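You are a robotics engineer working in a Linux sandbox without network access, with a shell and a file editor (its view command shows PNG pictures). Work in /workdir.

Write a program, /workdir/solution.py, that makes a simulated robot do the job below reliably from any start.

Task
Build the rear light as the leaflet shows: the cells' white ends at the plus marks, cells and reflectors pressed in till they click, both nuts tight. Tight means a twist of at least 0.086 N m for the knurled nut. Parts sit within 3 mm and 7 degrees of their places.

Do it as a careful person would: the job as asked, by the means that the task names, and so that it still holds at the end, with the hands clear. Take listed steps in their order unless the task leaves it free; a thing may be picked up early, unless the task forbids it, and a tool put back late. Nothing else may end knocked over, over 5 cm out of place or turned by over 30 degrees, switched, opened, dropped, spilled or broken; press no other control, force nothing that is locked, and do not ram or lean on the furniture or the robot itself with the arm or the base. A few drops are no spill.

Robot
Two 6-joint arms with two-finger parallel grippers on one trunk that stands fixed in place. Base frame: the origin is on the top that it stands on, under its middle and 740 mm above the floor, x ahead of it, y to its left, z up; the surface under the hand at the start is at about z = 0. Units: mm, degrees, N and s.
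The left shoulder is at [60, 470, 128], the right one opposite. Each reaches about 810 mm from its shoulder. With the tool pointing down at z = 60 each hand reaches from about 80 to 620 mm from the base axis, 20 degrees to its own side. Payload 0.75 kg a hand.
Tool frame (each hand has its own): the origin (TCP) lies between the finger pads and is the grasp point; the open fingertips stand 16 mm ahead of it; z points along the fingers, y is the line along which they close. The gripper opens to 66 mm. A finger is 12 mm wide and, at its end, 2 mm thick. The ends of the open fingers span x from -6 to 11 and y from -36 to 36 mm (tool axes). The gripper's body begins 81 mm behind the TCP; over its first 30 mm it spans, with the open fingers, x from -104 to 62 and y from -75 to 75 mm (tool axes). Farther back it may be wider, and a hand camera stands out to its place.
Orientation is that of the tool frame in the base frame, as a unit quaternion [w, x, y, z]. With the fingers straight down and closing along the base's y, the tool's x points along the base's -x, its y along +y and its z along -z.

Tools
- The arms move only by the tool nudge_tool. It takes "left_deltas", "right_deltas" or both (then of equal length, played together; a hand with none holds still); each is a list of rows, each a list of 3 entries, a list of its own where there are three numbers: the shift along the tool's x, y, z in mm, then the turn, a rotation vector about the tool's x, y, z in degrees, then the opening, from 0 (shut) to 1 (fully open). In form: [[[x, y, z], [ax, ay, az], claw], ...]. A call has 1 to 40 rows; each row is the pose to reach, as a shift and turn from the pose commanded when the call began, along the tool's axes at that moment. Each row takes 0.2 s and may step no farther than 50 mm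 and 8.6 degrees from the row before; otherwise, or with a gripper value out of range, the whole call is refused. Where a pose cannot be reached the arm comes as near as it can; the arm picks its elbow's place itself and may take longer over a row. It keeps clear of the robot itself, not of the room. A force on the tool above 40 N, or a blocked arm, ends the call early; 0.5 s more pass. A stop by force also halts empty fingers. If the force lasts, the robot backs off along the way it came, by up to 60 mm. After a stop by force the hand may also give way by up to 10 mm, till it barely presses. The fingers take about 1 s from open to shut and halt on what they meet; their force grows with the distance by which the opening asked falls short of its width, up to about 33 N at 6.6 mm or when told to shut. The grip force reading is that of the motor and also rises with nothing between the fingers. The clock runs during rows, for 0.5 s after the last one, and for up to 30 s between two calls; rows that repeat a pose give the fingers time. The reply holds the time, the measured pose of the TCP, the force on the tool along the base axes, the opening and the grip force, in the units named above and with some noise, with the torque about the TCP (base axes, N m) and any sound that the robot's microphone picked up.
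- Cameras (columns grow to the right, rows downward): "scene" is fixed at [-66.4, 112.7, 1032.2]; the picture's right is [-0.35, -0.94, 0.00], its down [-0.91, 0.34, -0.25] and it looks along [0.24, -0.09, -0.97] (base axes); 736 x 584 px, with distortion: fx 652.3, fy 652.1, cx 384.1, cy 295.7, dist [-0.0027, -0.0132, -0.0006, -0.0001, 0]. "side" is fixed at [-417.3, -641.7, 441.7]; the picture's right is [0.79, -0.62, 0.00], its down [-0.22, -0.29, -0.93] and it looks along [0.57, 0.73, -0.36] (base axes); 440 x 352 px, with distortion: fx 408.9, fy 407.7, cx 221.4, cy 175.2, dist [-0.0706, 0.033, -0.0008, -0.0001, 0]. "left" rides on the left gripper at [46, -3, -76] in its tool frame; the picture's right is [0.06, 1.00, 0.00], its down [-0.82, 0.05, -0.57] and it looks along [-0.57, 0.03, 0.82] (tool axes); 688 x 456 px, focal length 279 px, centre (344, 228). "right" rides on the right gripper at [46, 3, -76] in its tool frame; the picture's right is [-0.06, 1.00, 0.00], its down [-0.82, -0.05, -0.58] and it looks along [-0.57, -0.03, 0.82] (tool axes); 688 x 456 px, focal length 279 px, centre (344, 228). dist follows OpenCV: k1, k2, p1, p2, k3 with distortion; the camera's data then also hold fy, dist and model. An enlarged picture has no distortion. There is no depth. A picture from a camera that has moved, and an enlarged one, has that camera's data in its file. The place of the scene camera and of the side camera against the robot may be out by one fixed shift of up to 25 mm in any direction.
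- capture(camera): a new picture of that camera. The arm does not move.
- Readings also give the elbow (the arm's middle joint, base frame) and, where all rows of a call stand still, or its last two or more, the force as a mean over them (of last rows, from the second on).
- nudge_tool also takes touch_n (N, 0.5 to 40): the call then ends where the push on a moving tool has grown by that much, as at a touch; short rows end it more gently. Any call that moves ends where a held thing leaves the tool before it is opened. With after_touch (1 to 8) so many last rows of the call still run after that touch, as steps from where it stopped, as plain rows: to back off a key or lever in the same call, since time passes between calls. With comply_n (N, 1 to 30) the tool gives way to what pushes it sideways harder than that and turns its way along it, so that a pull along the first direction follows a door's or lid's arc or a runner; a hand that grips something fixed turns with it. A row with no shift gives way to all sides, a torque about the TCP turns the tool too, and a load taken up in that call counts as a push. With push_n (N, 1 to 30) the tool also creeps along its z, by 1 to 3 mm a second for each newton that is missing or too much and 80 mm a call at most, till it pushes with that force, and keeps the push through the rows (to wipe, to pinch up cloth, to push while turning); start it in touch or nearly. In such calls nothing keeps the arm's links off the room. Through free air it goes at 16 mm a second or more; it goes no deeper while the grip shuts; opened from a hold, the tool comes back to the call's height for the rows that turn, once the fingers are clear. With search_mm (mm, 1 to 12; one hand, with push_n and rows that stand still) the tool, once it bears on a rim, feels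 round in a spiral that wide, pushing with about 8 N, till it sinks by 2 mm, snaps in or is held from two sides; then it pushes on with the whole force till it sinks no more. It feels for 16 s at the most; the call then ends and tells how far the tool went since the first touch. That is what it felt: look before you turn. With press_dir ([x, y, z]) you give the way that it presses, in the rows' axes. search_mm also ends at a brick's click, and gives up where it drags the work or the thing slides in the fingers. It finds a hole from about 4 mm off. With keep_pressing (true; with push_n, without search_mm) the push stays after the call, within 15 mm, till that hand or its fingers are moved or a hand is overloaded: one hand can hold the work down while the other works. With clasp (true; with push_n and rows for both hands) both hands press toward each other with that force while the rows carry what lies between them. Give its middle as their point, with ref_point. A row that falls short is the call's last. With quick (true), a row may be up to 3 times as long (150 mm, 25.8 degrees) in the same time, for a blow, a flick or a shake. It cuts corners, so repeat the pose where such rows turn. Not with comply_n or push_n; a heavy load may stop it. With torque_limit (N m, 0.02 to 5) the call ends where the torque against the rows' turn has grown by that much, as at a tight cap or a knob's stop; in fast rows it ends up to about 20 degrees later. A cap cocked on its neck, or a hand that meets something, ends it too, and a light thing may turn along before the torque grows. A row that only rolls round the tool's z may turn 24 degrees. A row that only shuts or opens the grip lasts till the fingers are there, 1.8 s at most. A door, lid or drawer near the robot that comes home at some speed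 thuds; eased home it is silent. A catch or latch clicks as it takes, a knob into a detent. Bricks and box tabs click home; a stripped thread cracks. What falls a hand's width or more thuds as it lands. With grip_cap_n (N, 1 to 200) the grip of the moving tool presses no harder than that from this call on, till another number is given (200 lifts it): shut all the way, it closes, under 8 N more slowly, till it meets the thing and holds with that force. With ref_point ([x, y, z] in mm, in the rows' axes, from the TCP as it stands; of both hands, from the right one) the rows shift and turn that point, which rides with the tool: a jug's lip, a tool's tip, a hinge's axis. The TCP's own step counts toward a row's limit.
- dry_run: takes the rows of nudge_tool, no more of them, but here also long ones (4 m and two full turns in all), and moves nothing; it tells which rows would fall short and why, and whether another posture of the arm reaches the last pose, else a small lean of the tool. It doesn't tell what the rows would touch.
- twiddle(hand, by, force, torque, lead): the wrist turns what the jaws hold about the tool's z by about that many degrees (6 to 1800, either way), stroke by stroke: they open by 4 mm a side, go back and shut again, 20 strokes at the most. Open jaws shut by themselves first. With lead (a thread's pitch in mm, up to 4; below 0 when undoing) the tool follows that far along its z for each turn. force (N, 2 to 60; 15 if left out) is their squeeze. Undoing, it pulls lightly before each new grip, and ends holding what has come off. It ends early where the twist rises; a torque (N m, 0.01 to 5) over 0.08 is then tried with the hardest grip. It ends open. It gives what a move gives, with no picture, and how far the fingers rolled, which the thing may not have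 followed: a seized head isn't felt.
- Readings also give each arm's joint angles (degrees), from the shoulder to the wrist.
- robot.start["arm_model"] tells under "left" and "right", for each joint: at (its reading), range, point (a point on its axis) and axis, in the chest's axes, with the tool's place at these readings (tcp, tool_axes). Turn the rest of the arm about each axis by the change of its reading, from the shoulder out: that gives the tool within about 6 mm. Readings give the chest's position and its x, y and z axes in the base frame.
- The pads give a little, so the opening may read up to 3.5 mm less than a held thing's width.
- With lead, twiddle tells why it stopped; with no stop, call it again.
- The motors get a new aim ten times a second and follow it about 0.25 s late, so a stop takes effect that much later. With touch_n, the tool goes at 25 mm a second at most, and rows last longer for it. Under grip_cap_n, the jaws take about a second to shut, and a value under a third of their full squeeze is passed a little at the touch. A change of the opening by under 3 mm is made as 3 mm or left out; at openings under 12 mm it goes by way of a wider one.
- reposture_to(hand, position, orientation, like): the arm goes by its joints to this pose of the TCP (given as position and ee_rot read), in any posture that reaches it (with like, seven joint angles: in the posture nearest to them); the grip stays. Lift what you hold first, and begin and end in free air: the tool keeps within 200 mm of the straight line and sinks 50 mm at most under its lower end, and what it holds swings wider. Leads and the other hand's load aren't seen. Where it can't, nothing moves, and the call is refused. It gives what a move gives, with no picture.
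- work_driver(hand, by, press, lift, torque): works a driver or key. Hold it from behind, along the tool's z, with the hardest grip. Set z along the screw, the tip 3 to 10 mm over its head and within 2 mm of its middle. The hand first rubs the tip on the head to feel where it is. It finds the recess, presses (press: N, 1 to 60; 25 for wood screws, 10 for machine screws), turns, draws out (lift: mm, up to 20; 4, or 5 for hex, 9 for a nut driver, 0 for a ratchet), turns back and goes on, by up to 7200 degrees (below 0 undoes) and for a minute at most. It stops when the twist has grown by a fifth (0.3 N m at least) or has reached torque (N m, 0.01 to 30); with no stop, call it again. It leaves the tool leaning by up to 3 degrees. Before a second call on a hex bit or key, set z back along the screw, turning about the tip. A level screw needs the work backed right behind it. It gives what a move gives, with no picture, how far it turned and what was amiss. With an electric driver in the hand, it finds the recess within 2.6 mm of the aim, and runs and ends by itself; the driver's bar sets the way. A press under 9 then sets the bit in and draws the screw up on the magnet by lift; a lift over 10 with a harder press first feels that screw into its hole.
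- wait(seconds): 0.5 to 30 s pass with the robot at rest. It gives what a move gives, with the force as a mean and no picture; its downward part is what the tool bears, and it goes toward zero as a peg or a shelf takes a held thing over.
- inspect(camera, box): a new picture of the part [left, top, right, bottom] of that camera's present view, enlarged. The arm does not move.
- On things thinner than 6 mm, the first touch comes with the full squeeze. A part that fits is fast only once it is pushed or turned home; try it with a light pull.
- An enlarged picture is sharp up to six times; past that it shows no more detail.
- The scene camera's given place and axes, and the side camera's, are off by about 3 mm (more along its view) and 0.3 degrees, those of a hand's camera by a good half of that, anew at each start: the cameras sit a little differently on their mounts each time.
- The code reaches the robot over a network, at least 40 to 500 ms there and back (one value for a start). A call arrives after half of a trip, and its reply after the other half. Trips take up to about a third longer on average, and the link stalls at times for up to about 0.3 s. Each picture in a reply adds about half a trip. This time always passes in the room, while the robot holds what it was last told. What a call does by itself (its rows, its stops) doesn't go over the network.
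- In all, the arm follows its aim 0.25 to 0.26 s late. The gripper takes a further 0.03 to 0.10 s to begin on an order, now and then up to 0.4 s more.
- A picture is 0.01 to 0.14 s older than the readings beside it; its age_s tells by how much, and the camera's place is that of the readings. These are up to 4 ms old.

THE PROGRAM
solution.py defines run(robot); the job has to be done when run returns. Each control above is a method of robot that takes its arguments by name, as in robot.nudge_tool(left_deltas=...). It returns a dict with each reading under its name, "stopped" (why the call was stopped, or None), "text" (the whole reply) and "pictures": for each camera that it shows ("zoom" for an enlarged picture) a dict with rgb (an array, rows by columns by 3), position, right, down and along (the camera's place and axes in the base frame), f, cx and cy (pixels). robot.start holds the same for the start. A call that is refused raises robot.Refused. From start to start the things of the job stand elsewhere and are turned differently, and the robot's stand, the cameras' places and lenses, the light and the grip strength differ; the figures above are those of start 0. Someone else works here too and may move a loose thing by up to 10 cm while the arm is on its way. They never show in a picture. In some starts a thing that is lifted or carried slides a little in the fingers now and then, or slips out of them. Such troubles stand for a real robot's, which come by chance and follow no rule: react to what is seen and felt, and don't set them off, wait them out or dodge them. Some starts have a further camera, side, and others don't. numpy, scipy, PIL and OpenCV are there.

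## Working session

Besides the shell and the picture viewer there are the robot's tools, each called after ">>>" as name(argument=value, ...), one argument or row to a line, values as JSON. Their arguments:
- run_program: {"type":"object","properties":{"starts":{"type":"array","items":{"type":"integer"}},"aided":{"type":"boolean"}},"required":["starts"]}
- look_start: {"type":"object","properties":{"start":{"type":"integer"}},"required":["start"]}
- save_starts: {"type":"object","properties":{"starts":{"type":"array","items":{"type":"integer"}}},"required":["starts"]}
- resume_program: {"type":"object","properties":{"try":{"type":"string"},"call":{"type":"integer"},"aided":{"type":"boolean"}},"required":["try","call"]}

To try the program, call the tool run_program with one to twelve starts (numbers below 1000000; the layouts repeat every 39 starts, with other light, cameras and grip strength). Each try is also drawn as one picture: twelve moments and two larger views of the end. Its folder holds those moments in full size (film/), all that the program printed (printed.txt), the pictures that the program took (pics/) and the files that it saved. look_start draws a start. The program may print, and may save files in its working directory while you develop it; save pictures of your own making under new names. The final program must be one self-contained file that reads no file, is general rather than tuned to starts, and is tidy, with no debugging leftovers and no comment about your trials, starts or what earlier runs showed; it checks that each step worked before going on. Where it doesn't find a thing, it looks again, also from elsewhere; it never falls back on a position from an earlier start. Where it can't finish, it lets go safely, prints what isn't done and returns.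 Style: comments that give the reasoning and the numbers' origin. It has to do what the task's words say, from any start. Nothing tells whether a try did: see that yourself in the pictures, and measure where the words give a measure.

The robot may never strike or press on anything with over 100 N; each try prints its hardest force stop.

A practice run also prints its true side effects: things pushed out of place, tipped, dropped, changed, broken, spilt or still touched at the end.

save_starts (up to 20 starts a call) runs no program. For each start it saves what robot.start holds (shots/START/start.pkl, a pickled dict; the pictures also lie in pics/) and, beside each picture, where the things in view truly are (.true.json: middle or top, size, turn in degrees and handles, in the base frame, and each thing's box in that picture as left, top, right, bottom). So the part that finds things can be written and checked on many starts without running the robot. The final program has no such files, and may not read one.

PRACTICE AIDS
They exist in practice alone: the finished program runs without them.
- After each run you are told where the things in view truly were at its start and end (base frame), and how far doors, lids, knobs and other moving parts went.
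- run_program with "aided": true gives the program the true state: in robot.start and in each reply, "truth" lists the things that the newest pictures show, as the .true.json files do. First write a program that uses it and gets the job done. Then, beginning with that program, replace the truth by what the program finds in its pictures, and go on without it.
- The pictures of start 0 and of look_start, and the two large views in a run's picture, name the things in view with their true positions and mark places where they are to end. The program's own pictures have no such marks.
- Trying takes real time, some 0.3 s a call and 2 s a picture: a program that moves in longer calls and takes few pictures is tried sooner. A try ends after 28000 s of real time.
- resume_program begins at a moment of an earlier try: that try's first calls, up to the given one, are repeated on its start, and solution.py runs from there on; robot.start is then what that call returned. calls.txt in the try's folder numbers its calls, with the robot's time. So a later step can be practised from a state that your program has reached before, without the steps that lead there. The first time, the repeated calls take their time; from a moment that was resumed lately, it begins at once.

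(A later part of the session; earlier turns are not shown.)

```bash
cd /workdir && cat src/h_job.py
```

```text
# ----------------------------------------------------------------------------------------
# The job, in the leaflet's order: each part, what carries it, and its places on that.
# ----------------------------------------------------------------------------------------
STEPS = (
    (BOARD, HOLDER, [(0, 0, FLOOR_Z)]),
    (CUP, BOARD, [(0, 0, BOARD_TOP)]),
    (CELL, HOLDER, [(0, CELL_Y, 39.3), (0, -CELL_Y, 39.3)]),
    (COVER, HOLDER, [(0, 0, WALL_Z)]),
    (NUT, HOLDER, [(0, STUD_Y, WALL_Z + COVER_TOP), (0, -STUD_Y, WALL_Z + COVER_TOP)]),
    (REFLECTOR, COVER, [(0, FRAME_Y, COVER_TOP), (0, -FRAME_Y, COVER_TOP)]),
)
TOUCH = 6          # N; more than the joints' friction takes up
FIRM = 36          # N; a push fit takes up to 25 N, and the joints' friction up to 8
PITCH = 0.8        # mm; the studs are M5
PATIENCE = 12      # tries with any one part
STROKE = 300       # degrees; most of the wrist's range
TWIST = 0.105      # N m; 0.086 is asked for, and the rest is for the errors of the reading


class Seat:
    def __init__(self, kind, base, place):
        self.kind, self.base, self.place = kind, base, pose(place)
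        self.part, self.misses, self.pushes, self.clicked, self.done = None, 0, 0, False, False

    @property
    def pose(self):
        return self.base.pose @ self.place

    def nearest(self):
        """Of the poses in which the part looks seated, the one most like its own."""
        twins = [self.pose @ twin for twin in alike(self.kind)]
        return min(twins, key=lambda T: norm(gap(self.part.pose, T)[3:]))

    def offset(self):
        """How far the part is from its place: sideways, upward and the angle."""
        off, axis = gap(self.part.pose, self.nearest()), 0 if self.kind is CELL else 2
        tilt = angle_between(self.part.pose[:3, axis], self.pose[:3, axis])
        return norm(off[:2]), off[2], tilt if self.kind in (CELL, CUP, NUT) else norm(off[3:])


class Job(Workplace):
    def __init__(self, robot):
        super().__init__(robot)
        self.seats, self.troubled = {}, False

    # ---- Taking and putting -------------------------------------------------------------

    def size_up(self, part, seat):
        """Plans the grasp. The part is measured with the hand turned as it will grasp, so that
        what is unknown about the arm is the same in both."""
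        others = self.apart_from(part)
        plan = best_grasp(self.arms, part, others, seat, self.allowed)
        for _ in range(3):
            if plan.arm:
                arm, T = plan.arm, plan.grasp @ pose(-60 * EZ)
                self.use(arm)
            else:
                arm, T = self.upright_over(self.in_lane(at_height(part.pose, 100))[:3, 3])
            self.travel(arm, arm.within_reach(T), plan.opening)
            self.measure(arm, part)
            plan = best_grasp(self.arms, part, others, seat, self.allowed)
            if plan.arm is arm and arm.is_over(plan.grasp):
                return plan
        raise Trouble(f"there is no way to take the {part.kind.name}")

    def pick_up(self, part, plan):
        grip, arm = GRIPS[part.kind], plan.arm
        above = part.top + 4 - carry(plan.grasp, finger_points(plan.opening))[:, 2].min()
        self.travel(arm, raised(plan.grasp, above + 15), plan.opening)
        arm.come_down(raised(plan.grasp, above), PADS, 1.0)
        self.surveyed = False                # from here on a mishap may move things
        if arm.lower(plan.grasp, TOUCH) > 2.5:
            raise Trouble(f"the fingers met something beside the {part.kind.name}")
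        arm.set_fingers(0, grip_cap_n=grip.squeeze)
        held = inverse(arm.tool) @ part.pose
        if not arm.grips(grip.width_in(held)):
            self.doubt(part)
            raise Trouble(f"the fingers did not shut on the {part.kind.name}")
        held[1, 3] = 0                       # the fingers have brought it to their middle
        arm.load, arm.held = part, held
        self.loose.remove(part)
        arm.lift(25)

    def take(self, part, seat):
        """Picks the part up, in a way that suits the seat's pose if one is given."""
        plan, surveyed = self.size_up(part, seat), self.surveyed
        self.pick_up(part, plan)
        self.check_hand(plan.arm)
        self.surveyed = surveyed
        return plan.arm

    def let_go(self, arm):
        part, arm.load = arm.load, None
        part.pose = arm.tool @ arm.held
        arm.relax()
        arm.set_fingers(GRIPS[part.kind].width_in(arm.held) + 5)
        arm.lift(25)
        return part

    def put_down(self, arm, T):
        """Sets the held part on the table, with the tool placed and turned as T but for its height."""
        T = raised(T, -carry(T @ arm.held, arm.load.kind.shape.points[:, :3])[:, 2].min())
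        self.travel(arm, raised(T, 20))
        arm.lower(raised(T, -1.5), TOUCH)
        self.loose.append(self.let_go(arm))
        return self.loose[-1]

    def free_spots(self, kind):
        spots = [np.array([x, y, kind.rest]) for x in range(170, 400, 30) for y in range(-270, 271, 30)]
        return [spot for spot in spots if min(thing.distance(spot[None])[0] for thing in self.things) > kind.size + 30]

    def set_aside(self, arm, seat):
        """Puts the held part down on a free spot from where an arm can take it to the seat's pose."""
        kind, options = arm.load.kind, []
        # One that has swung far in the fingers is not set down level: it swings back as it meets the table.
        held = pose(PADS, turn(EY * (arm.swing - np.clip(arm.swing, -32, 32)))) @ pose(-PADS) @ arm.held
        spots = sorted(self.free_spots(kind), key=lambda spot: max(norm(spot - shoulder(side)) for side in (1, -1)))
        for spot, yaw in itertools.product(spots[:24:3], (0, 90, 180, 270)[:max(1, kind.period // 90)]):
            there = Thing(kind, pose(spot, yaw=yaw))
            cost, T = best_placing(arm, kind, held, there.pose, self.things)
            if cost < math.inf:
                options.append((cost + best_grasp(self.arms, there, self.things, seat).cost, T))
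        if not options:
            raise Trouble(f"there is no room to put the {kind.name} down")
        part = self.put_down(arm, min(options, key=lambda pair: pair[0])[1])
        part.pose = settled(kind, at_height(part.pose, kind.rest))

    def turn_over(self, arm):
        """Rolls the held part from its back onto its edge and from there onto its foot. For each quarter turn
        the hand takes it leaning one way and sets it down leaning the other; the last degrees it tips by itself."""
        part, middle = arm.load, arm.load.kind.shape.boxes[0][0]
        F = turning_place(arm, self.free_spots(part.kind), self.things)
        while True:
            roll = 180 if arm.swing > 90 else 90 if arm.swing > BACKSWING - 6 else 0
            self.put_down(arm, leaning(F, max(arm.swing - roll, FORESWING)))
            if roll == 180:
                break
            # Off the part's middle, so that the fingertips stay 1.5 mm over the table when it lies flat.
            pads = pose(carry(part.pose, middle), F[:3, :3]) @ pose((2.5, 0, 2))
            opening = min(GRIPS[part.kind].width_in(arm.held) + 16, FULL_OPENING)
            self.pick_up(part, Plan(0, arm, leaning(pads, BACKSWING), opening))
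        self.loose.remove(part)              # the next look at the table tells how it has come to lie

    def fetch(self, seats):
        """Gets a part for one of these seats into a hand that reaches that seat, and gives the seat."""
        kind, arm = seats[0].kind, self.busy
        for _ in range(4):
            if arm and arm.load and arm.load.kind is kind.back:
                self.turn_over(arm)
            elif arm and arm.load:
                seat = min(seats, key=lambda seat: best_placing(arm, kind, arm.held, seat.pose, self.things)[0])
                if best_placing(arm, kind, arm.held, seat.pose, self.things)[1] is not None:
                    return seat
                self.set_aside(arm, seat.pose)
            if not self.surveyed:
                self.survey()
            if not any(part.kind in kind.ways for part in self.loose):
                self.sweep(kind)
                for seat in seats:           # it may have slipped from the fingers right into its place
                    if self.loose[-1].kind is kind and norm(gap(self.loose[-1].pose, seat.pose)[:2]) < 2.5:
                        self.assign(self.loose.pop(), seat)
                        return seat
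            parts = [part for part in self.loose if part.kind in kind.ways]
            parts = list(filter(self.on_holder, parts)) or parts         # one that lies there is in the way
            pairs = [(best_grasp(self.arms, part, self.apart_from(part), seat.pose, self.allowed).cost, part, seat)
                     for part in parts for seat in seats]
            cost, part, seat = min(pairs, key=lambda pair: pair[0])
            arm = self.take(part, seat.pose if cost < math.inf else None)
        raise Trouble(f"no arm brings the {kind.name} to its place")

    def aim(self, arm, seat):
        """The tool's pose that has the held part on its seat. After each miss it lies farther along
        a spiral, out to the 0.9 mm that the measurements may be off."""
        place = seat.pose
        if seat.kind is COVER:               # its walls pass the cells' ends by 1 mm: it meets them half way
            a, b = (carry(inverse(place), cell.part.pose[:3, 3])[0] / 2 for cell in self.seats[CELL])
            place = place @ pose((a + b) / 2 * EX, yaw=heading((2 * CELL_Y, b - a)))
        T = best_placing(arm, seat.kind, arm.held, place, self.things)[1]
        if T is None:
            raise Trouble(f"the {seat.kind.name} sits badly in the fingers")
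        return pose(turn(EZ * 137.5 * seat.misses) @ EX * min(0.3 * seat.misses, 0.9)) @ T

    def hover(self, arm, seat):
        """Brings the held part to 2 mm over where it meets its seat, true to half a millimetre."""
        kind, height = seat.kind, GRIPS[seat.kind].entry + 2
        self.travel(arm, raised(self.aim(arm, seat), height + 15))
        self.check_hand(arm)
        self.sight_holder(arm)
        ends = np.array([[0, 0, 0]] if kind.period == 0 else [[20, 0, 0], [-20, 0, 0]])
        ends = np.array([[0, STUD_Y, 0], [0, -STUD_Y, 0]]) if kind is COVER else ends
        for _ in range(3):
            arm.come_down(raised(self.aim(arm, seat), height), carry(arm.held, ends), 0.5)
            self.check_hand(arm)
            if kind is REFLECTOR:
                self.check_cover(arm, seat.base)
            T = self.aim(arm, seat)
            if arm.miss(T, carry(arm.held, ends))[0] < 0.9:
                break
        return T

    def check_cover(self, arm, cover):
        """The cover has play on the studs, and its frames leave the reflectors none."""
        seen = inverse(arm.camera) @ cover.pose
        play = freedom(seen, (0.5, 0.5, 0.1), (0.05, 0.05, 0.4), seen[:3, 3])
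        fit = arm.sight(arm.look(carry(seen, COVER.shape.points[:, :3])), COVER.shape, cover.pose, play,
                        self.in_the_way(arm, cover))
        if fit.share > 0.5 and fit.count > 40:
            cover.pose = arm.camera @ fit.pose

    def put_in(self, arm, seat):
        kind = seat.kind
        T = self.hover(arm, seat)
        if arm.lower(raised(T, -1.5), TOUCH) - 1.5 > GRIPS[kind].stop:
            seat.misses += 1
            raise Trouble(f"the {kind.name} does not go in")
        self.assign(arm.load, seat)
        self.let_go(arm)
        seat.part.pose = raised(seat.nearest(), max(seat.offset()[1], 0))
        seat.clicked = arm.clicked

    def assign(self, part, seat):
        self.fitted.append(part)
        seat.part, seat.pushes, seat.clicked = part, 0, False

    def unseat(self, seat):
        self.fitted.remove(seat.part)
        self.loose.append(seat.part)
        seat.part = None

    # ---- Making it fast -----------------------------------------------------------------

    def inspect_seat(self, seat):
        """Looks at a part that has been put in, and gives its height over the seat.
        One that lies beside its place in two views counts as loose again."""
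        part, arm, expected = seat.part, self.busy, seat.part.pose
        for again in (False, True):
            part.pose = expected
            if again or arm is None or norm(gap(arm.tool, part.pose)[:2]) > 45:
                arm, T = self.upright_over(np.r_[part.pose[:2, 3], STUD_Z + 40])
                T = T @ pose(yaw=-70 if arm.roll > 0 else 70)
            else:
                T = at_height(arm.tool, max(STUD_Z, part.pose[2, 3] + part.kind.top) + 30)
            self.travel(arm, arm.within_reach(T), FULL_OPENING)
            self.sight_holder(arm)
            seen = self.check_place(arm, part)
            aside, above, angle = seat.offset()
            if seen and aside < 2.5 and -3 < above < GRIPS[seat.kind].stop and angle < 6:
                return above
        self.unseat(seat)
        raise Trouble(f"the {seat.kind.name} does not lie in its place")

    def press_home(self, seat):
        """Presses on the part's middle with the shut fingertips."""
        top = seat.part.pose[:3, 3] + seat.kind.top * EZ
        arm, T = self.upright_over(top + TIP_Z * EZ)
        T = T @ pose(-3.6 * EX)              # the middle of the tips
        self.travel(arm, raised(T, 25), 0)
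        arm.come_down(raised(T, 4), TIP_Z * EZ, 1.0)
        seat.pushes += 1
        try:
            arm.lower(raised(T, -8), FIRM)
            arm.relax()
            arm.lift(25)
        finally:
            seat.clicked = arm.clicked

    def screw(self, seat, above, pace):
        """Up to four strokes on a nut that stands so far above the cover. Gives the angle after which it
        withstood TWIST, or infinity if it did not.

        Once the nut bears, its twist grows by 0.015 N m a degree, and fingers that slip on it walk off it.
        As a stop comes 0.25 s late, the strokes that may end on the cover go at the slow pace.
        """
        # The tips stand 5 mm over the nut's foot, which keeps them over the frames as they go down with it.
        arm, T = self.upright_over(seat.pose[:3, 3] + (max(above, 0) + 5 + TIP_Z) * EZ)
        T = T @ pose(yaw=-STROKE / 2) @ pose(-1.5 * EX)       # the nut toward the middle of the pads
        self.travel(arm, raised(T, 25), 28)
        arm.come_down(raised(T, 9), TIP_Z * EZ, 0.9)
        if arm.lower(T, TOUCH) > 2.5:
            raise Trouble("the fingers met the nut")
        arm.relax(2.5)                       # as far as the nut goes down; the push also makes the thread catch
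        turned, stopped = 0, False
        while turned < 4 * STROKE - 30 and not stopped:
            if arm.roll > STROKE / 2 - 30:
                arm.roll_to(-STROKE / 2)
            arm.set_fingers(0, grip_cap_n=200)
            if not arm.grips(GRIPS[NUT].width):
                raise Trouble("the fingers did not shut on the nut")
            # The twist counts from a call's start, so each grip is turned in one call, of 40 rows at most.
            start, rate = arm.roll, 23 if above - PITCH * (turned + STROKE) / 360 > 1.2 else pace
            try:
                arm.roll_to(min(start + 38 * rate, STROKE / 2), rate, torque_limit=TWIST)
            except Trouble:
                stopped = "torque grew" in arm.reply["stopped"] and arm.grips(GRIPS[NUT].width)
                if not stopped:
                    raise
            turned += arm.roll - start
            arm.set_fingers(28)
        arm.lift(25)
        return turned if stopped else math.inf

    def tighten(self, seat, above):
        """A nut is tight when it is seen to be down and withstands TWIST in a fresh grip."""
        pace = 4.0
        for _ in range(5):
            turned = self.screw(seat, above, pace)
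            above = self.inspect_seat(seat)
            if turned < 30 and above < 1.5:
                return
            pace = 2.0 if turned < math.inf else 4.0
        raise Trouble("the nut does not come tight")

    def click_in(self, seat):
        """A part that two firm pushes do not click in rests on a rim or a contact tab: it is put in anew."""
        while not seat.clicked:
            if seat.pushes == 2:
                self.unseat(seat)
                raise Trouble(f"the {seat.kind.name} does not click")
            self.press_home(seat)
            if not seat.clicked:
                self.inspect_seat(seat)
        seat.part.pose = at_height(seat.part.pose, seat.pose[2, 3])

    def make_fast(self, seat):
        above = self.inspect_seat(seat)
        if seat.kind is NUT:
            self.tighten(seat, above)
        elif seat.kind in (CELL, REFLECTOR):
            self.click_in(seat)
        seat.done = True

    # ---- The whole ----------------------------------------------------------------------

    def recover(self):
        """After a trouble: the hand comes free, and keeps a part only if it truly has it."""
        arm = self.busy
        if arm is None:
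            return
        arm.relax()
        if arm.load:
            arm.set_fingers(0, hold=3)
            if not arm.grips(GRIPS[arm.load.kind].width_in(arm.held)):
                arm.load, self.surveyed = None, False
        if not arm.load:
            arm.set_fingers(arm.opening + 8)
        arm.lift(30)

    def step(self, seats):
        """One go at the next thing to do for these seats."""
        seat = next((seat for seat in seats if seat.part and not seat.done), None)
        if seat is None:
            seat = self.fetch([seat for seat in seats if not seat.part])
        if seat.part is None:
            self.put_in(self.busy, seat)
        self.make_fast(seat)

    def persist(self, action, *arguments):
        """Does something, over again after each trouble. Tells whether it got done."""
        for _ in range(PATIENCE):
            try:
                if self.troubled:
                    self.recover()
                self.troubled = False
                action(*arguments)
                return True
            except (Trouble, self.robot.Refused, np.linalg.LinAlgError) as trouble:
                print(f"trouble: {trouble}")
                self.troubled = True
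        return False

    def get_ready(self):
        for arm in self.arms:
            self.park(arm)
        self.survey()

    def build(self):
        """Fits the parts in their order. Each step rests on those before it, so it ends where one fails."""
        for kind, carrier, places in STEPS:
            base = next(thing for thing in self.things if thing.kind is carrier)
            seats = self.seats[kind] = [Seat(kind, base, place) for place in places]
            while not all(seat.done for seat in seats):
                if not self.persist(self.step, seats):
                    return

    def withdraw(self):
        """Puts down whatever is still held and takes the hand away."""
        if self.busy and self.busy.load:
            self.set_aside(self.busy, None)
        self.use(None)

    def report(self):
        for kind, _, places in STEPS:
            done = sum(seat.done for seat in self.seats.get(kind, []))
            if done < len(places):
                print(f"not done: {kind.name} ({done} of {len(places)} fitted)")


def run(robot):
    job = Job(robot)
    if job.persist(job.get_ready):
        job.build()
    if not job.persist(job.withdraw):
        print("not done: the hand is not clear of the work")
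    job.report()
```

```bash
cd /workdir && cat src/a_base.py src/c_shapes.py
```

```text
"""Builds the rear light: diode board, mirror cup, two cells, cover, two nuts, two reflectors.

The parts fit to under a millimetre, while the arms' readings are off by several. So the holder is the
yardstick: each arm learns its errors by looking at it, and every part is measured by the hand's camera
on the table, again between the fingers, and once more in its place. A cell or reflector is done when
it is heard to click, a nut when it withstands the twist in a fresh grip. After any trouble the hand
comes free, what is in doubt is looked for anew, and the step is tried again.
"""
import functools
import itertools
import math
import re

import cv2
import numpy as np
from scipy.spatial.transform import Rotation

# ----------------------------------------------------------------------------------------
# Geometry. Poses are 4 x 4 matrices; lengths are in mm and angles in degrees throughout.
# ----------------------------------------------------------------------------------------
EX, EY, EZ = np.eye(3)
DEG = math.pi / 180


def turn(vector):
    return cv2.Rodrigues(np.asarray(vector, float) * DEG)[0]


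def turn_vector(R):
    return Rotation.from_matrix(R).as_rotvec() / DEG


def pose(position=(0, 0, 0), R=None, yaw=0.0):
    T = np.eye(4)
    T[:3, :3] = turn(EZ * yaw) if R is None else R
    T[:3, 3] = position
    return T


def inverse(T):
    return pose(-T[:3, :3].T @ T[:3, 3], T[:3, :3].T)


def carry(T, points):
    return np.asarray(points, float) @ T[:3, :3].T + T[:3, 3]


def displaced(T, twist):
    """T shifted and turned about its own origin, both along the parent's axes."""
    return pose(T[:3, 3] + twist[:3], turn(twist[3:]) @ T[:3, :3])


def gap(T, start):
    """The twist that takes start to T."""
    return np.r_[T[:3, 3] - start[:3, 3], turn_vector(T[:3, :3] @ start[:3, :3].T)]


def heading(v):
    return math.atan2(v[1], v[0]) / DEG


def wrap(angle, period=360.0):
    return (angle + period / 2) % period - period / 2


def unit(v):
    v = np.asarray(v, float)
    return v / np.maximum(np.linalg.norm(v, axis=-1, keepdims=True), 1e-9)


def angle_between(a, b):
    return math.acos(np.clip(unit(a) @ unit(b), -1, 1)) / DEG


def norm(v):
    return float(np.linalg.norm(v))



# ----------------------------------------------------------------------------------------
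# The things. All sizes were measured in enlarged camera pictures. The holder's frame stands on
# the table under the middle of the housing, x toward the plus marks and y along its length.
# A part's frame lies in the middle of its underside, a cell's in the middle of its axis.
# ----------------------------------------------------------------------------------------
PLATE_Z, FLOOR_Z, WALL_Z, PEG_Z, STUD_Z = 13.8, 30.0, 37.9, 41.8, 66.5
BOARD_TOP, COVER_TOP, FRAME_TOP, TRAY_Z = 8.6, 19.1, 21.1, 6.0
CELL_Y, STUD_Y, FRAME_Y = 38.0, 61.0, 33.0
PLATE = (55, 105)                            # half the width and the length of the holder's plate
TIP_Z = 16.2                                 # the fingertips, ahead of the TCP


def hexagon(x, y, size):
    t = np.arange(6) * 60 * DEG
    return np.c_[x + size * np.cos(t), y + size * np.sin(t)]


def holder_shape():
    shape = Shape()
    shape.border(rectangle(0, 0, *PLATE), PLATE_Z, OUTLINE, BLUE, 1.2, count=30)
    shape.border(rectangle(0, 0, 29, 72), WALL_Z, OUTLINE, DARK, 0.5, count=24)
    shape.solid((0, 0), *PLATE, 0, 12.5)
    shape.solid((0, 0), 29, 72, PLATE_Z, 28)
    a, w = 3.3, 1.14
    plus = np.array([(a, -w), (a, w), (w, w), (w, a), (-w, a), (-w, w), (-a, w), (-a, -w), (-w, -w),
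                     (-w, -a), (w, -a), (w, -w)])
    for s in (1, -1):
        for t in (1, -1):                    # bolts, cell clips and contact tabs
            shape.border(hexagon(44 * t, 94 * s, 5.75), 18, OUTLINE, LIGHT, 0.3, count=3)
            shape.solid((44 * t, 94 * s), 4.5, 4.5, PLATE_Z, 17.3)
            for u in (9.1, -9.1):
                shape.solid((19.5 * t, CELL_Y * s + u), 3, 1.5, 28, 39.3)
            shape.solid((26 * t, CELL_Y * s), 0.5, 5, 28, 42.3)
        shape.solid((28 * s, 0), 1, 72, 28, WALL_Z)
        shape.solid((0, 71 * s), 29, 1, 28, WALL_Z)
        # The label under each cell, with its minus and plus marks.
        shape.border(rectangle(0, CELL_Y * s, 17.08, 4.65), 32.5, MARK, LIGHT, count=12)
        shape.border(rectangle(-13.1, CELL_Y * s, 0.85, 2.73), 32.5, MARK, DARK, count=2)
        shape.border(plus + [13.3, CELL_Y * s], 32.5, MARK, RED, count=1)
        # The clamp at each end, the stud with its boss, and the peg for the board.
        shape.border(rectangle(0, 80.15 * s, 11.6, 7.55), 33, OUTLINE, LIGHT, 0.4, count=8)
        shape.solid((0, 80.15 * s), 11.3, 7.2, PLATE_Z, 32.3)
        shape.solid((0, 80.15 * s), 4.5, 4.5, 33, 36)
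        shape.flanks((0, STUD_Y * s, 44), (0, STUD_Y * s, 65), 2.5, ANY, count=12)
        shape.ring((0, STUD_Y * s, STUD_Z), 1.5, EZ, OUTLINE, ANY, count=10)
        shape.solid((0, STUD_Y * s), 2.5, 2.5, 28, STUD_Z)
        shape.solid((0, STUD_Y * s), 5, 5, 28, 36.8)
        shape.flanks((16, 11 * s, 32), (16, 11 * s, 39), 2, DARK, count=5)
        shape.solid((16, 11 * s), 2, 2, 28, PEG_Z)
    return shape


def tray_shape():
    shape = Shape()
    shape.border(rectangle(0, 0, 34, 50), TRAY_Z, OUTLINE, RED, count=20)
    shape.band(rectangle(0, 0, 34, 50), 0, RED, 20)
    shape.solid((0, 0), 34, 50, 0, TRAY_Z)
    for x in (20, -20):                      # the nubs that keep a cell from rolling
        for y in (-31.7, -16.3, 16.3, 31.7):
            shape.solid((x, y), 3, 1.5, TRAY_Z, 9.5)
    return shape


def leaflet_shape():
    """The lower part of the leaflet's card. Its frame lies in the middle of the foot, x away from the robot."""
    shape = Shape()
    slope = np.array([math.sin(35 * DEG), 0, math.cos(35 * DEG)])
    face = np.cross(slope, EY)
    shape.line((0, -210, 2), (0, 210, 2), face, -slope, MARK, PALE, count=36)
    for s in (1, -1):
        shape.line((0, 210 * s, 2), slope * 90 + (0, 210 * s, 2), face, s * EY, MARK, PALE, count=12)
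    for z in range(0, 270, 15):
        shape.solid((0.35 * z + 105, 0), 95 - 0.35 * z, 209, z, z + 15)
    return shape


def robot_shape():
    """The mast, which leans backward, and the arms' feet, about the base frame's origin."""
    shape = Shape()
    for size, top in ((52, 42), (44, 62), (34, 95)):
        shape.round_solid((0, 0), size, 0, top)
    for z in range(95, 400, 30):
        shape.solid((-0.35 * (z - 80), 0), 25, 20, z, z + 30)
    for s in (1, -1):
        shape.round_solid((60, 470 * s), 108, 0, 22)
        shape.round_solid((60, 470 * s), 66, 0, 160)
    shape.points = np.zeros((1, 15))
    return shape


def board_shape():
    shape = Shape()
    outline = rectangle(0, 0, 23, 17)
    shape.border(outline, BOARD_TOP, OUTLINE, GREEN, 0.35, count=20)
    shape.band(outline, 7.6, GREEN, 20)
    shape.border(outline, 0, OUTLINE, ANY, 0.4, -EZ, count=8)
    for s in (1, -1):
        shape.ring((16, 11 * s, BOARD_TOP), 2.9, EZ, OUTLINE, ANY, count=16, hole=True)
        shape.ring((16, 11 * s, 7.6), 2.6, EZ, MARK, GREEN, count=12, hole=True)
    shape.ring((0, 0, BOARD_TOP), 4.45, -EZ, OUTLINE, PALE, count=20)
    shape.ring((0, 0, 12.6), 4.45, EZ, OUTLINE, PALE, count=20)
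    shape.border(rectangle(-18.3, 9.2, 2.5, 4), 9.9, OUTLINE, DARK, count=4)
    shape.border(rectangle(-18.3, -10, 2.5, 3), 9.9, OUTLINE, DARK, count=4)
    shape.solid((0, 0), 23, 17, 0, 7.5)
    shape.solid((0, 0), 3.2, 3.2, 7.5, 14)
    return shape


def cup_shape(near=False):
    """The cup is a mirror: its sides look like the table, and its rim is pale but for a gripper near it."""
    shape = Shape()
    shape.ring((0, 0, 10.5), 12.1, EZ, MARK, ANY if near else PALE, count=64)
    if near:
        shape.ring((0, 0, 10.5), 11, EZ, MARK, ANY, count=56)
    shape.ring((0, 0, 0), 12.1, -EZ, OUTLINE, ANY, count=16)
    shape.round_solid((0, 0), 11.6, 0, 10.2)
    return shape


def cup_back_shape():
    """On its back the cup shows a flat ring round a dark hole."""
    shape = Shape()
    shape.ring((0, 0, 10.5), 12.1, EZ, MARK, ANY, count=64)
    shape.ring((0, 0, 9.6), 4.9, EZ, MARK, LIGHT, count=56, hole=True)
    shape.ring((0, 0, 0), 12.1, -EZ, OUTLINE, ANY, count=16)
    shape.round_solid((0, 0), 11.6, 0, 9.4)
    return shape


def cell_shape():
    """The white end lies toward x; its nub stands out to x = 25."""
    shape = Shape()
    shape.flanks(-23.5 * EX, 11 * EX, 7.13, TEAL, 24)
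    shape.flanks(12.5 * EX, 22.5 * EX, 7.16, PALE, 8)
    shape.ring(-25.15 * EX, 7.13, -EX, OUTLINE, TEAL, 0.8, 30)
    shape.ring(23.9 * EX, 7.16, EX, OUTLINE, PALE, 0.85, 30)
    t = (np.arange(30)[:, None] + 0.5) * 12 * DEG
    out = np.cos(t) * EY + np.sin(t) * EZ
    shape.add(11.9 * EX + 7.16 * out, np.cross(EX, out), out, EX, 0, MARK, TEAL)
    for a in (20, 45, 70):
        shape.solid((-0.9, 0), 23.7, 6.6 * math.cos(a * DEG), -6.6 * math.sin(a * DEG), 6.6 * math.sin(a * DEG))
    return shape


def cover_shape():
    shape = Shape()
    outline = rectangle(0, 0, 29.05, 72)
    shape.border(outline, 19.3, OUTLINE, RUBY, 0.4, count=30)
    shape.border(outline, 0, OUTLINE, RED, 0.3, -EZ, count=30)
    shape.uprights(29.05, 72, 1, 19, RED, 0.4, 8)
    shape.ring((0, 0, 19.3), 12.5, EZ, MARK, ANY, count=24)
    for s in (1, -1):
        shape.ring((0, STUD_Y * s, 19.3), 3.1, EZ, OUTLINE, ANY, count=20, hole=True)
        shape.border(rectangle(0, FRAME_Y * s, 24.4, 17.2), FRAME_TOP, OUTLINE, ANY, count=8)
        shape.border(rectangle(0, FRAME_Y * s, 22.8, 15.3)[::-1], FRAME_TOP, OUTLINE, ANY, count=8)
    shape.solid((0, 0), 29, 72, 0, COVER_TOP)
    return shape


def nut_shape(near=False):
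    """On the table it is yellow with a dark hole; on the cover it mirrors the red, and the stud shines."""
    shape, tone = Shape(rough=0.45), ANY if near else YELLOW      # rough with its knurling
    shape.ring((0, 0, 11), 8.8, EZ, OUTLINE, tone, count=48)
    shape.ring((0, 0, 0), 8.8, -EZ, OUTLINE, tone, count=40)
    shape.flanks(0.5 * EZ, 10.5 * EZ, 9.0, tone, 10)
    shape.ring((0, 0, 11), 2.85, EZ, MARK, ANY if near else LIGHT, count=30, hole=True)
    shape.round_solid((0, 0), 8.5, 0, 10.7)
    return shape


def reflector_shape(near=False):
    """Over the red cover its outline has no colour of its own, and the frame hides its foot."""
    shape, tone = Shape(), ANY if near else RUBY
    outline = rectangle(0, 0, 21.66, 14.17)
    shape.border(outline, 10, OUTLINE, tone, 0.8, count=20)
    shape.band(outline, 4, RED, 20)
    shape.uprights(21.66, 14.17, 4.5, 9.3, tone, 0.6, 4)
    if not near:
        shape.border(rectangle(0, 0, 22, 14.5), 0, OUTLINE, DARK, 0.5, -EZ, count=12)
    shape.solid((0, 0), 21.6, 14.1, 0, 10)
    return shape


def reflector_back_shape():
    """On its back the reflector is black, over a red strip."""
    shape = Shape()
    shape.border(rectangle(0, 0, 22, 14.5), 10, OUTLINE, DARK, 0.5, count=20)
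    shape.band(rectangle(0, 0, 21.8, 14.3), 6, TEAL, 16)
    shape.border(rectangle(0, 0, 21.66, 14.17), 0, OUTLINE, RED, 0.8, -EZ, count=12)
    shape.solid((0, 0), 21.6, 14.1, 0, 9.4)
    return shape


def on_its_back(shape, height):
    """A shape of this height, turned over about its x."""
    shape.points[:, :12] *= np.tile([1, -1, -1], 4)
    shape.points[:, 2] += height
    shape.boxes = [(centre * [1, -1, -1] + height * EZ, half) for centre, half in shape.boxes]
    return shape


def fingers_shape(opening):
    """The edges of both fingers that face the hand camera, in the tool's frame."""
    shape = Shape()
    for s in (1, -1):
        def at(x, y, z):
            return x, s * (opening / 2 + y), z
        shape.line(at(8.5, 0.05, TIP_Z), at(-1.2, 0.05, TIP_Z), -EZ, -s * EY, MARK, DARK, count=10)
        shape.line(at(-1.2, 0.05, TIP_Z), at(-15.7, 3.9, -25), -EZ, -EX, MARK, DARK, count=24)
        shape.line(at(8.5, 1.65, TIP_Z), at(15.3, 18.4, -20), -EZ, EZ, MARK, DARK, count=24)
    return shape


def finger_outlines(opening):
    """What the fingers hide from the hand camera, with a margin of about 1 mm."""
    outline = np.array([(10, -0.8, 17.5), (10, 2.8, 17.5), (17, 19.5, -20), (24, 30, -42), (24, 90, -42),
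                        (-60, 90, -42), (-75, 4, -45), (-17, 2.6, -25), (-2.2, -0.8, TIP_Z)])
    return [(outline + [0, opening / 2, 0]) * [1, s, 1] for s in (1, -1)]


@functools.cache
def finger_points(opening):
    """Points all over the outside of both fingers, up to 60 mm behind their tips."""
    points = []
    for up in (0, 3, 6, 10, 14, 19, 24, 30, 36, 44, 52, 60):
        thick = 1.8 + 0.463 * min(up, 45)
        for x in np.linspace(-1.2 - 0.35 * up, 8.5 + 0.19 * up, 4 + up // 8):
            points += [(x, s * (opening / 2 + y), TIP_Z - up) for s in (1, -1) for y in (0.3, thick)]
    return np.array(points)


def body_points():
    """The gripper's body and its camera, by the figures in the robot's description."""
    x, y = np.meshgrid(np.linspace(-104, 62, 8), np.linspace(-75, 75, 7))
    box = [np.c_[x.ravel(), y.ravel(), np.full(x.size, z)] for z in (-81, -115)]
    camera = [(x, y, z) for x, z in ((30, -78), (66, -58), (82, -80)) for y in (-22, 0, 22)]
    return np.vstack(box + [camera])
```

```bash
cd /workdir && cat src/e_scene.py src/f_plan.py
```

```text
# ----------------------------------------------------------------------------------------
# Finding the things on the table.
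# ----------------------------------------------------------------------------------------
class Kind:
    """A sort of thing. It looks the same after a turn by period (0: after any turn)."""

    def __init__(self, name, shape, period, count=1, rest=0.0, near=None, back=None):
        self.name, self.shape, self.period, self.count, self.rest = name, shape, period, count, rest
        self.upright, self.back, self.ways = self, None, [self]
        if back:                                                 # a flat part that falls may land on its back
            self.back = Kind("overturned " + name, back, period, count)
            self.back.upright = self
            self.ways.append(self.back)
        self.near = near or shape                                # its shape in enlarged pictures from a hand
        self.size = np.linalg.norm(shape.points[:, :2], axis=1).max()
        self.top = max(centre[2] + half[2] for centre, half in shape.boxes)
        self.pitch = float(np.clip(self.size / 16, 1, 4))        # mm a pixel, for sliding it over the table
        steps = max(1, round(period * DEG * self.size / (2.5 * self.pitch)))
        self.yaws = np.arange(steps) * period / steps


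HOLDER = Kind("holder", holder_shape(), 360)
TRAY = Kind("tray", tray_shape(), 180)
LEAFLET = Kind("leaflet", leaflet_shape(), 360)
BOARD = Kind("diode board", board_shape(), 360, back=on_its_back(board_shape(), 14))
CUP = Kind("mirror cup", cup_shape(), 0, near=cup_shape(True), back=cup_back_shape())
CELL = Kind("cell", cell_shape(), 360, 2, rest=7.0)
COVER = Kind("cover", cover_shape(), 180)
NUT = Kind("knurled nut", nut_shape(), 0, 2, near=nut_shape(True))
REFLECTOR = Kind("reflector", reflector_shape(), 180, 2, near=reflector_shape(True), back=reflector_back_shape())
ROBOT = Kind("robot", robot_shape(), 0)
LEAFLET.yaws = np.arange(-40, 41, 2)                             # it faces the robot
TABLE = np.array([[-70, -550], [630, 490]])                      # what the hands reach of the top


def stitched(whole, tiles):
    """One sharp view out of enlarged parts of a picture, each brought to the whole's brightness."""
    f = float(np.median([tile.f for tile in tiles]))
    corners = np.array([(np.array([[0, 0], tile.size]) - tile.centre) * f / tile.f for tile in tiles])
    centre = -corners[:, 0].min(0)
    size = tuple(np.ceil(corners[:, 1].max(0) + centre).astype(int))
    rgb, clear = np.zeros((*size[::-1], 3), np.uint8), np.zeros(size[::-1], np.uint8)
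    for tile in tiles:
        grid = np.stack(np.meshgrid(*(np.arange(4, n, 8.0) for n in tile.size)), -1)
        rays = np.dstack([(grid - tile.centre) / tile.f, np.ones(grid.shape[:2])]) * 100
        gain = whole.colours(whole.project(rays)).mean((0, 1)) / tile.colours(grid).mean((0, 1))
        warp = np.c_[np.eye(2) * f / tile.f, centre - tile.centre * f / tile.f]
        inside = cv2.warpAffine(np.pad(tile.clear[2:-2, 2:-2], 2), warp, size) > 0
        rgb[inside] = np.clip(cv2.warpAffine(tile.rgb, warp, size, flags=cv2.INTER_CUBIC)[inside] * gain, 0, 255)
        clear[inside] = 1
    right, down, along, position = whole.pose[:3].T
    view = View(dict(rgb=rgb, f=f, cx=centre[0], cy=centre[1], right=right, down=down, along=along, position=position))
    view.clear = clear
    return view


def scene_view(robot):
    """The table in the scene camera, enlarged piece by piece to about 0.6 mm a pixel."""
    whole = View(robot.capture(camera="scene")["pictures"]["scene"])
    x, y = np.meshgrid(*(np.arange(low, high + 1, 20) for low, high in TABLE.T))
    points = carry(inverse(whole.pose), np.c_[x.ravel(), y.ravel(), np.zeros(x.size)])
    pixels = whole.project(points)
    pixels = pixels[whole.shows(pixels, 0)]
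    size = np.round(whole.size / np.clip(np.median(points[:, 2]) / whole.f / 0.6, 2, 5))
    low, high = pixels.min(0), pixels.max(0)
    count = np.ceil((high - low - 8) / (size - 8)).astype(int)
    tiles = []
    for left in np.linspace(low[0], high[0] - size[0], count[0]):
        for top in np.linspace(low[1], high[1] - size[1], count[1]):
            corner = np.floor([left, top])
            if ((pixels > corner + 4) & (pixels < corner + size - 4)).all(1).sum() > 8:
                box = [int(v) for v in (*corner, *(corner + size))]
                tiles.append(View(robot.inspect(camera="scene", box=box)["pictures"]["zoom"]))
    return stitched(whole, tiles)


def resting_freedom(kind, T, shift, yaw, height, tilt):
    """The twists of a thing that lies at T (camera's frame). A cell may lean on the tray."""
    if kind is CELL:
        return freedom(T, (shift, shift, height + 2), (0, tilt + 6, yaw), T[:3, 3])
    return freedom(T, (shift, shift, height), (tilt, tilt, yaw if kind.period else 0), T[:3, 3])


class Thing:
    def __init__(self, kind, T, quality=1.0):
        self.kind, self.pose, self.quality = kind, T, quality

    @property
    def top(self):
        return max(carry(self.pose, centre)[2] + np.abs(self.pose[2, :3]) @ half
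                   for centre, half in self.kind.shape.boxes)

    def distance(self, points):
        return self.kind.shape.distance(carry(inverse(self.pose), points))

    def covers(self, point, eye):
        """Whether the point lies in this thing, or behind it as seen from eye."""
        point, eye = carry(inverse(self.pose), [point, eye])
        shape = self.kind.shape
        return shape.distance(point[None])[0] < 1 or shape.hides(point[None], eye, 0)[0]


def occluders(things, camera):
    return [(thing.kind.shape, inverse(camera) @ thing.pose) for thing in things]


def find(kind, view, camera, known=(), area=TABLE, level=0.0, height=1.0, tries=5):
    """Things of this kind that lie in an area, at a level give or take height, and apart from the known
    ones. The best come first."""
    half = max(0.09 * camera[2, 3], 40)      # the slant of the view changes little over such a square
    counts = np.ceil((area[1] - area[0]) / (2 * half)).astype(int)
    likely, tilt = [], 5 if level else 0.4   # off the table a thing may lie askew
    shape = kind.near if kind is REFLECTOR and level > WALL_Z else kind.shape        # there it is red on red
    for cell in np.ndindex(*counts):
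        middle = area[0] + (np.array(cell) + 0.5) * (area[1] - area[0]) / counts
        likely += likely_poses(shape, level + kind.rest, kind.yaws, kind.pitch, view, camera, middle, half)
    found = []
    for score, T in sorted(likely, key=lambda pair: -pair[0]):
        middle = np.r_[T[:2, 3], level + 10]
        if any(norm(T[:2, 3] - other.pose[:2, 3]) < 0.5 * kind.size for other in found) or any(
                thing.covers(middle, camera[:3, 3]) for thing in known if thing.kind is not TRAY):
            continue
        fits = []
        for yaw in (0, 180) if kind in (HOLDER, BOARD) else (0,):        # these two look much alike both ways
            seen = inverse(camera) @ T @ pose(yaw=yaw)
            fits.append(search(shape, seen, view, resting_freedom(kind, seen, 1.5 * kind.pitch, 4, height, tilt)))
        fit = max(fits, key=lambda fit: fit.count)
        shown = shape.seen_from(inverse(fit.pose)[:3, 3])[4]
        share = min(fit.share, 1.3 * fit.count / max(shown.sum(), len(shown) / 3))
        found.append(Thing(kind, camera @ fit.pose, (share + score) / 2 * (fit.strain < 7)))
        if len(found) == tries:
            break
    apart = []
    for thing in sorted(found, key=lambda thing: -thing.quality):
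        if all(other.distance(thing.pose[None, :3, 3])[0] > 4 for other in apart):
            apart.append(thing)
    return apart


# ----------------------------------------------------------------------------------------
# Planning: how to take a part so that it can be put in, clear of everything else.
# Costs are rough weights; 1 stands for about 4 degrees of lean, or 3 mm off a part's middle.
# ----------------------------------------------------------------------------------------
class Grip:
    """How a sort of part is handled.

    across, width: the axis that the fingers close along (None: any) and the part's width there.
    tips, squeeze: the fingertips' height in the part's frame, and their force.
    slides, lifts: other places for the fingers, to the side and upward.
    entry: the height over its seat at which the part meets pegs, studs or rims.
    stop: the most that it stays over its seat once it has passed them and is set down lightly.
    crosswise: its width the other way, if it can be taken so too, to bring it out of a corner.
    """

    def __init__(self, across, width, tips, squeeze, slides, lifts, entry=0, stop=0, crosswise=None):
        self.across, self.width, self.tips, self.squeeze = across, width, tips, squeeze
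        self.slides, self.lifts, self.entry, self.stop, self.crosswise = slides, lifts, entry, stop, crosswise

    def width_in(self, held):
        """The width between the fingers of a part that is at held in the tool's frame."""
        return self.crosswise if self.crosswise and abs(held[1, :3] @ self.across) < 0.7 else self.width


# The tips stay 1.5 mm off the table and 2 mm over the frames on the cover.
GRIPS = {
    BOARD: Grip(EY, 34, 1.5, 20, (0, 6, -6, 12, -12), (0, 2.5), PEG_Z - FLOOR_Z, 3, crosswise=46),
    CUP: Grip(None, 24, 1.8, 12, (0,), (0, 3, 5.5), 5.5, 2.5),
    CELL: Grip(EY, 14, -4, 33, (0, 4, -4, 8, -8), (0, 2), 10.5, 6.5),
    COVER: Grip(EX, 58, 3, 33, (0, 8, -8, 16, -16), (0, 5, 10.5), STUD_Z - WALL_Z - COVER_TOP + 3, 3),
    NUT: Grip(None, 18, 3, 15, (0,), (0, 3), STUD_Z - WALL_Z - COVER_TOP, 7),
    REFLECTOR: Grip(EX, 44, 4.2, 33, (0, 4, -4), (0, 1.5), FRAME_TOP - COVER_TOP, 3.5, crosswise=29),
    BOARD.back: Grip(EX, 46, 6, 20, (0,), (0, 2.5), crosswise=34),
    CUP.back: Grip(None, 24, 1.8, 12, (0,), (0, 3)),
    REFLECTOR.back: Grip(EX, 44, 1.5, 33, (0, 4, -4), (0, 2.5), crosswise=29),
}
LEANS = (0, 8, -8, 16, -16, 24, -24, 32, -32)            # of the hand, about the line that the fingers close along
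BACKSWING, FORESWING = 36, -46           # the most that leaves its body and its camera 12 mm over the table
BODY = body_points()
PADS = np.array([2, 0, TIP_Z - 4])           # where the fingers bear on a part


def clearance(T, openings, things):
    """The least room round the fingers at these openings; the gripper's body needs 8 mm more."""
    fingers, body = carry(T, np.vstack([finger_points(o) for o in openings])), carry(T, BODY)
    room = min(10.0, body[:, 2].min() - 8)   # over the table
    for thing in things:
        away = thing.distance(T[None, :3, 3])[0]
        if away < 130:
            room = min(room, thing.distance(fingers).min())
        if away < 200:
            room = min(room, thing.distance(body).min() - 8)
    return room


def tightness(room):
    return math.inf if room < 0.4 else 3.0 * max(0, 3 - room) ** 2


def grasps(part):
    """(cost, tool pose) for the ways to close the fingers on the part, the plainest first."""
    grip, found = GRIPS[part.kind], []
    yaws = np.arange(0, 360, 15) if grip.across is None else heading(grip.across) + np.array([-90, 90])
    turns = [(yaw, 0) for yaw in yaws] + [(yaw + 90, 20) for yaw in yaws if grip.crosswise]      # a last resort
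    for (yaw, cost), lean, slide, lift in itertools.product(turns, LEANS, grip.slides, grip.lifts):
        cost += 0.15 * abs(lean) + 0.3 * abs(slide) + 0.6 * lift
        R = turn(EZ * yaw) @ DOWN @ turn(EY * lean)
        corners = np.array([[-1.2, 0, TIP_Z], [8.5, 0, TIP_Z]]) @ R.T
        place = np.r_[(turn(EZ * yaw) @ EX * slide - R @ PADS)[:2], grip.tips + lift - corners[:, 2].min()]
        for roll in (0, 12, -12) if part.kind is CELL else (0,):
            T = part.pose @ pose(R=turn(EX * roll)) @ pose(place, R)
            found.append((cost + 0.1 * angle_between(T[:3, 2], -EZ), T))
    return sorted(found, key=lambda pair: pair[0])


def alike(kind):
    """Turns that leave the part looking the same."""
    if kind is CELL:
        return [pose(R=turn(EX * roll)) for roll in range(-20, 21, 4)]
    return [pose(yaw=yaw) for yaw in np.arange(0, 360, kind.period or 15)]


def best_placing(arm, kind, held, seat, things):
    """(cost, tool pose) to bring a part, at held in the tool's frame, to its seat."""
    best, width = (math.inf, None), GRIPS[kind].width_in(held)
    options = []
    for twin in alike(kind):
        T = seat @ twin @ inverse(held)
        turning = abs(wrap(heading(T[:3, 1]) - heading(arm.tool[:3, 1])))
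        options.append((arm.effort(T) + 0.15 * angle_between(T[:3, 2], -EZ) + 0.002 * turning, T))
    for cost, T in sorted(options, key=lambda pair: pair[0]):
        if cost < best[0] and arm.effort(raised(T, max(25, STUD_Z + 12 - seat[2, 3]))) < math.inf:
            cost += tightness(clearance(raised(T, 1), [width + 4], things))
            best = min(best, (cost, T), key=lambda pair: pair[0])
    return best


def leaning(F, lean):
    """The tool's pose with its pads at the level frame F, closing along that frame's y."""
    return F @ pose(R=DOWN @ turn(EY * lean)) @ pose(-PADS)


def turning_place(arm, spots, things):
    """A level frame on the table about which the hand has room to swing from side to side."""
    options = []
    for spot, yaw in itertools.product(spots, (60, 90, 120, -60, -90, -120)):       # not toward mast or leaflet
        F = pose(spot + 8 * EZ, yaw=yaw)
        ends = [leaning(F, lean) for lean in (BACKSWING, 0, FORESWING)]
        cost = sum(arm.effort(T) + arm.effort(raised(T, 70)) for T in ends) + 0.01 * norm(spot - arm.tool[:3, 3])
        if cost < math.inf and not near_robot(F):
            room = min(clearance(T, [FULL_OPENING], things) for T in ends)
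            options.append((cost + tightness(room) - room, F))
    cost, F = min(options, key=lambda pair: pair[0], default=(math.inf, None))
    if cost == math.inf:
        raise Trouble("there is no room to turn a part over")
    return F


class Plan:
    def __init__(self, cost=math.inf, arm=None, grasp=None, opening=FULL_OPENING):
        self.cost, self.arm, self.grasp, self.opening = cost, arm, grasp, opening


def near_robot(T):
    return ROBOT.shape.distance(T[None, :3, 3])[0] < 140


def best_grasp(arms, part, things, seat=None, allowed=lambda arm, T, opening: True):
    """The cheapest way to take the part, and to put it on its seat too if one is given.
    A hand that stands over the part already is preferred, turned as it is."""
    best, placings = Plan(), {}
    for base, T in grasps(part):
        if base >= best.cost:
            break
        held = inverse(T) @ part.pose
        width = GRIPS[part.kind].width_in(held)
        # 5 mm of air on each side of the part where there is room for it, else 2.5.
        openings = [width + 5] if near_robot(T) else [width + 5, min(width + 10, FULL_OPENING)]
        for arm in arms:
            cost = base + arm.effort(T) + 4 * (not arm.is_over(T))
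            if cost >= best.cost or arm.effort(raised(T, 35)) == math.inf:
                continue
            if carry(T, finger_points(width + 10))[:, 2].min() < 0.8:
                continue
            extra, opening = min((tightness(clearance(T, [width, o], things)) + 0.4 * (width + 10 - o), o)
                                 for o in openings)
            cost += extra
            if seat is not None and cost < best.cost:
                key = arm.name, tuple(np.round(held[:3, 2:] if part.kind.period == 0 else held[:3], 2).ravel())
                if key not in placings:
                    placings[key] = best_placing(arm, part.kind, held, seat, things)[0]
                cost += placings[key]
            if cost < best.cost and allowed(arm, T, opening):
                best = Plan(cost, arm, T, opening)
    return best
```

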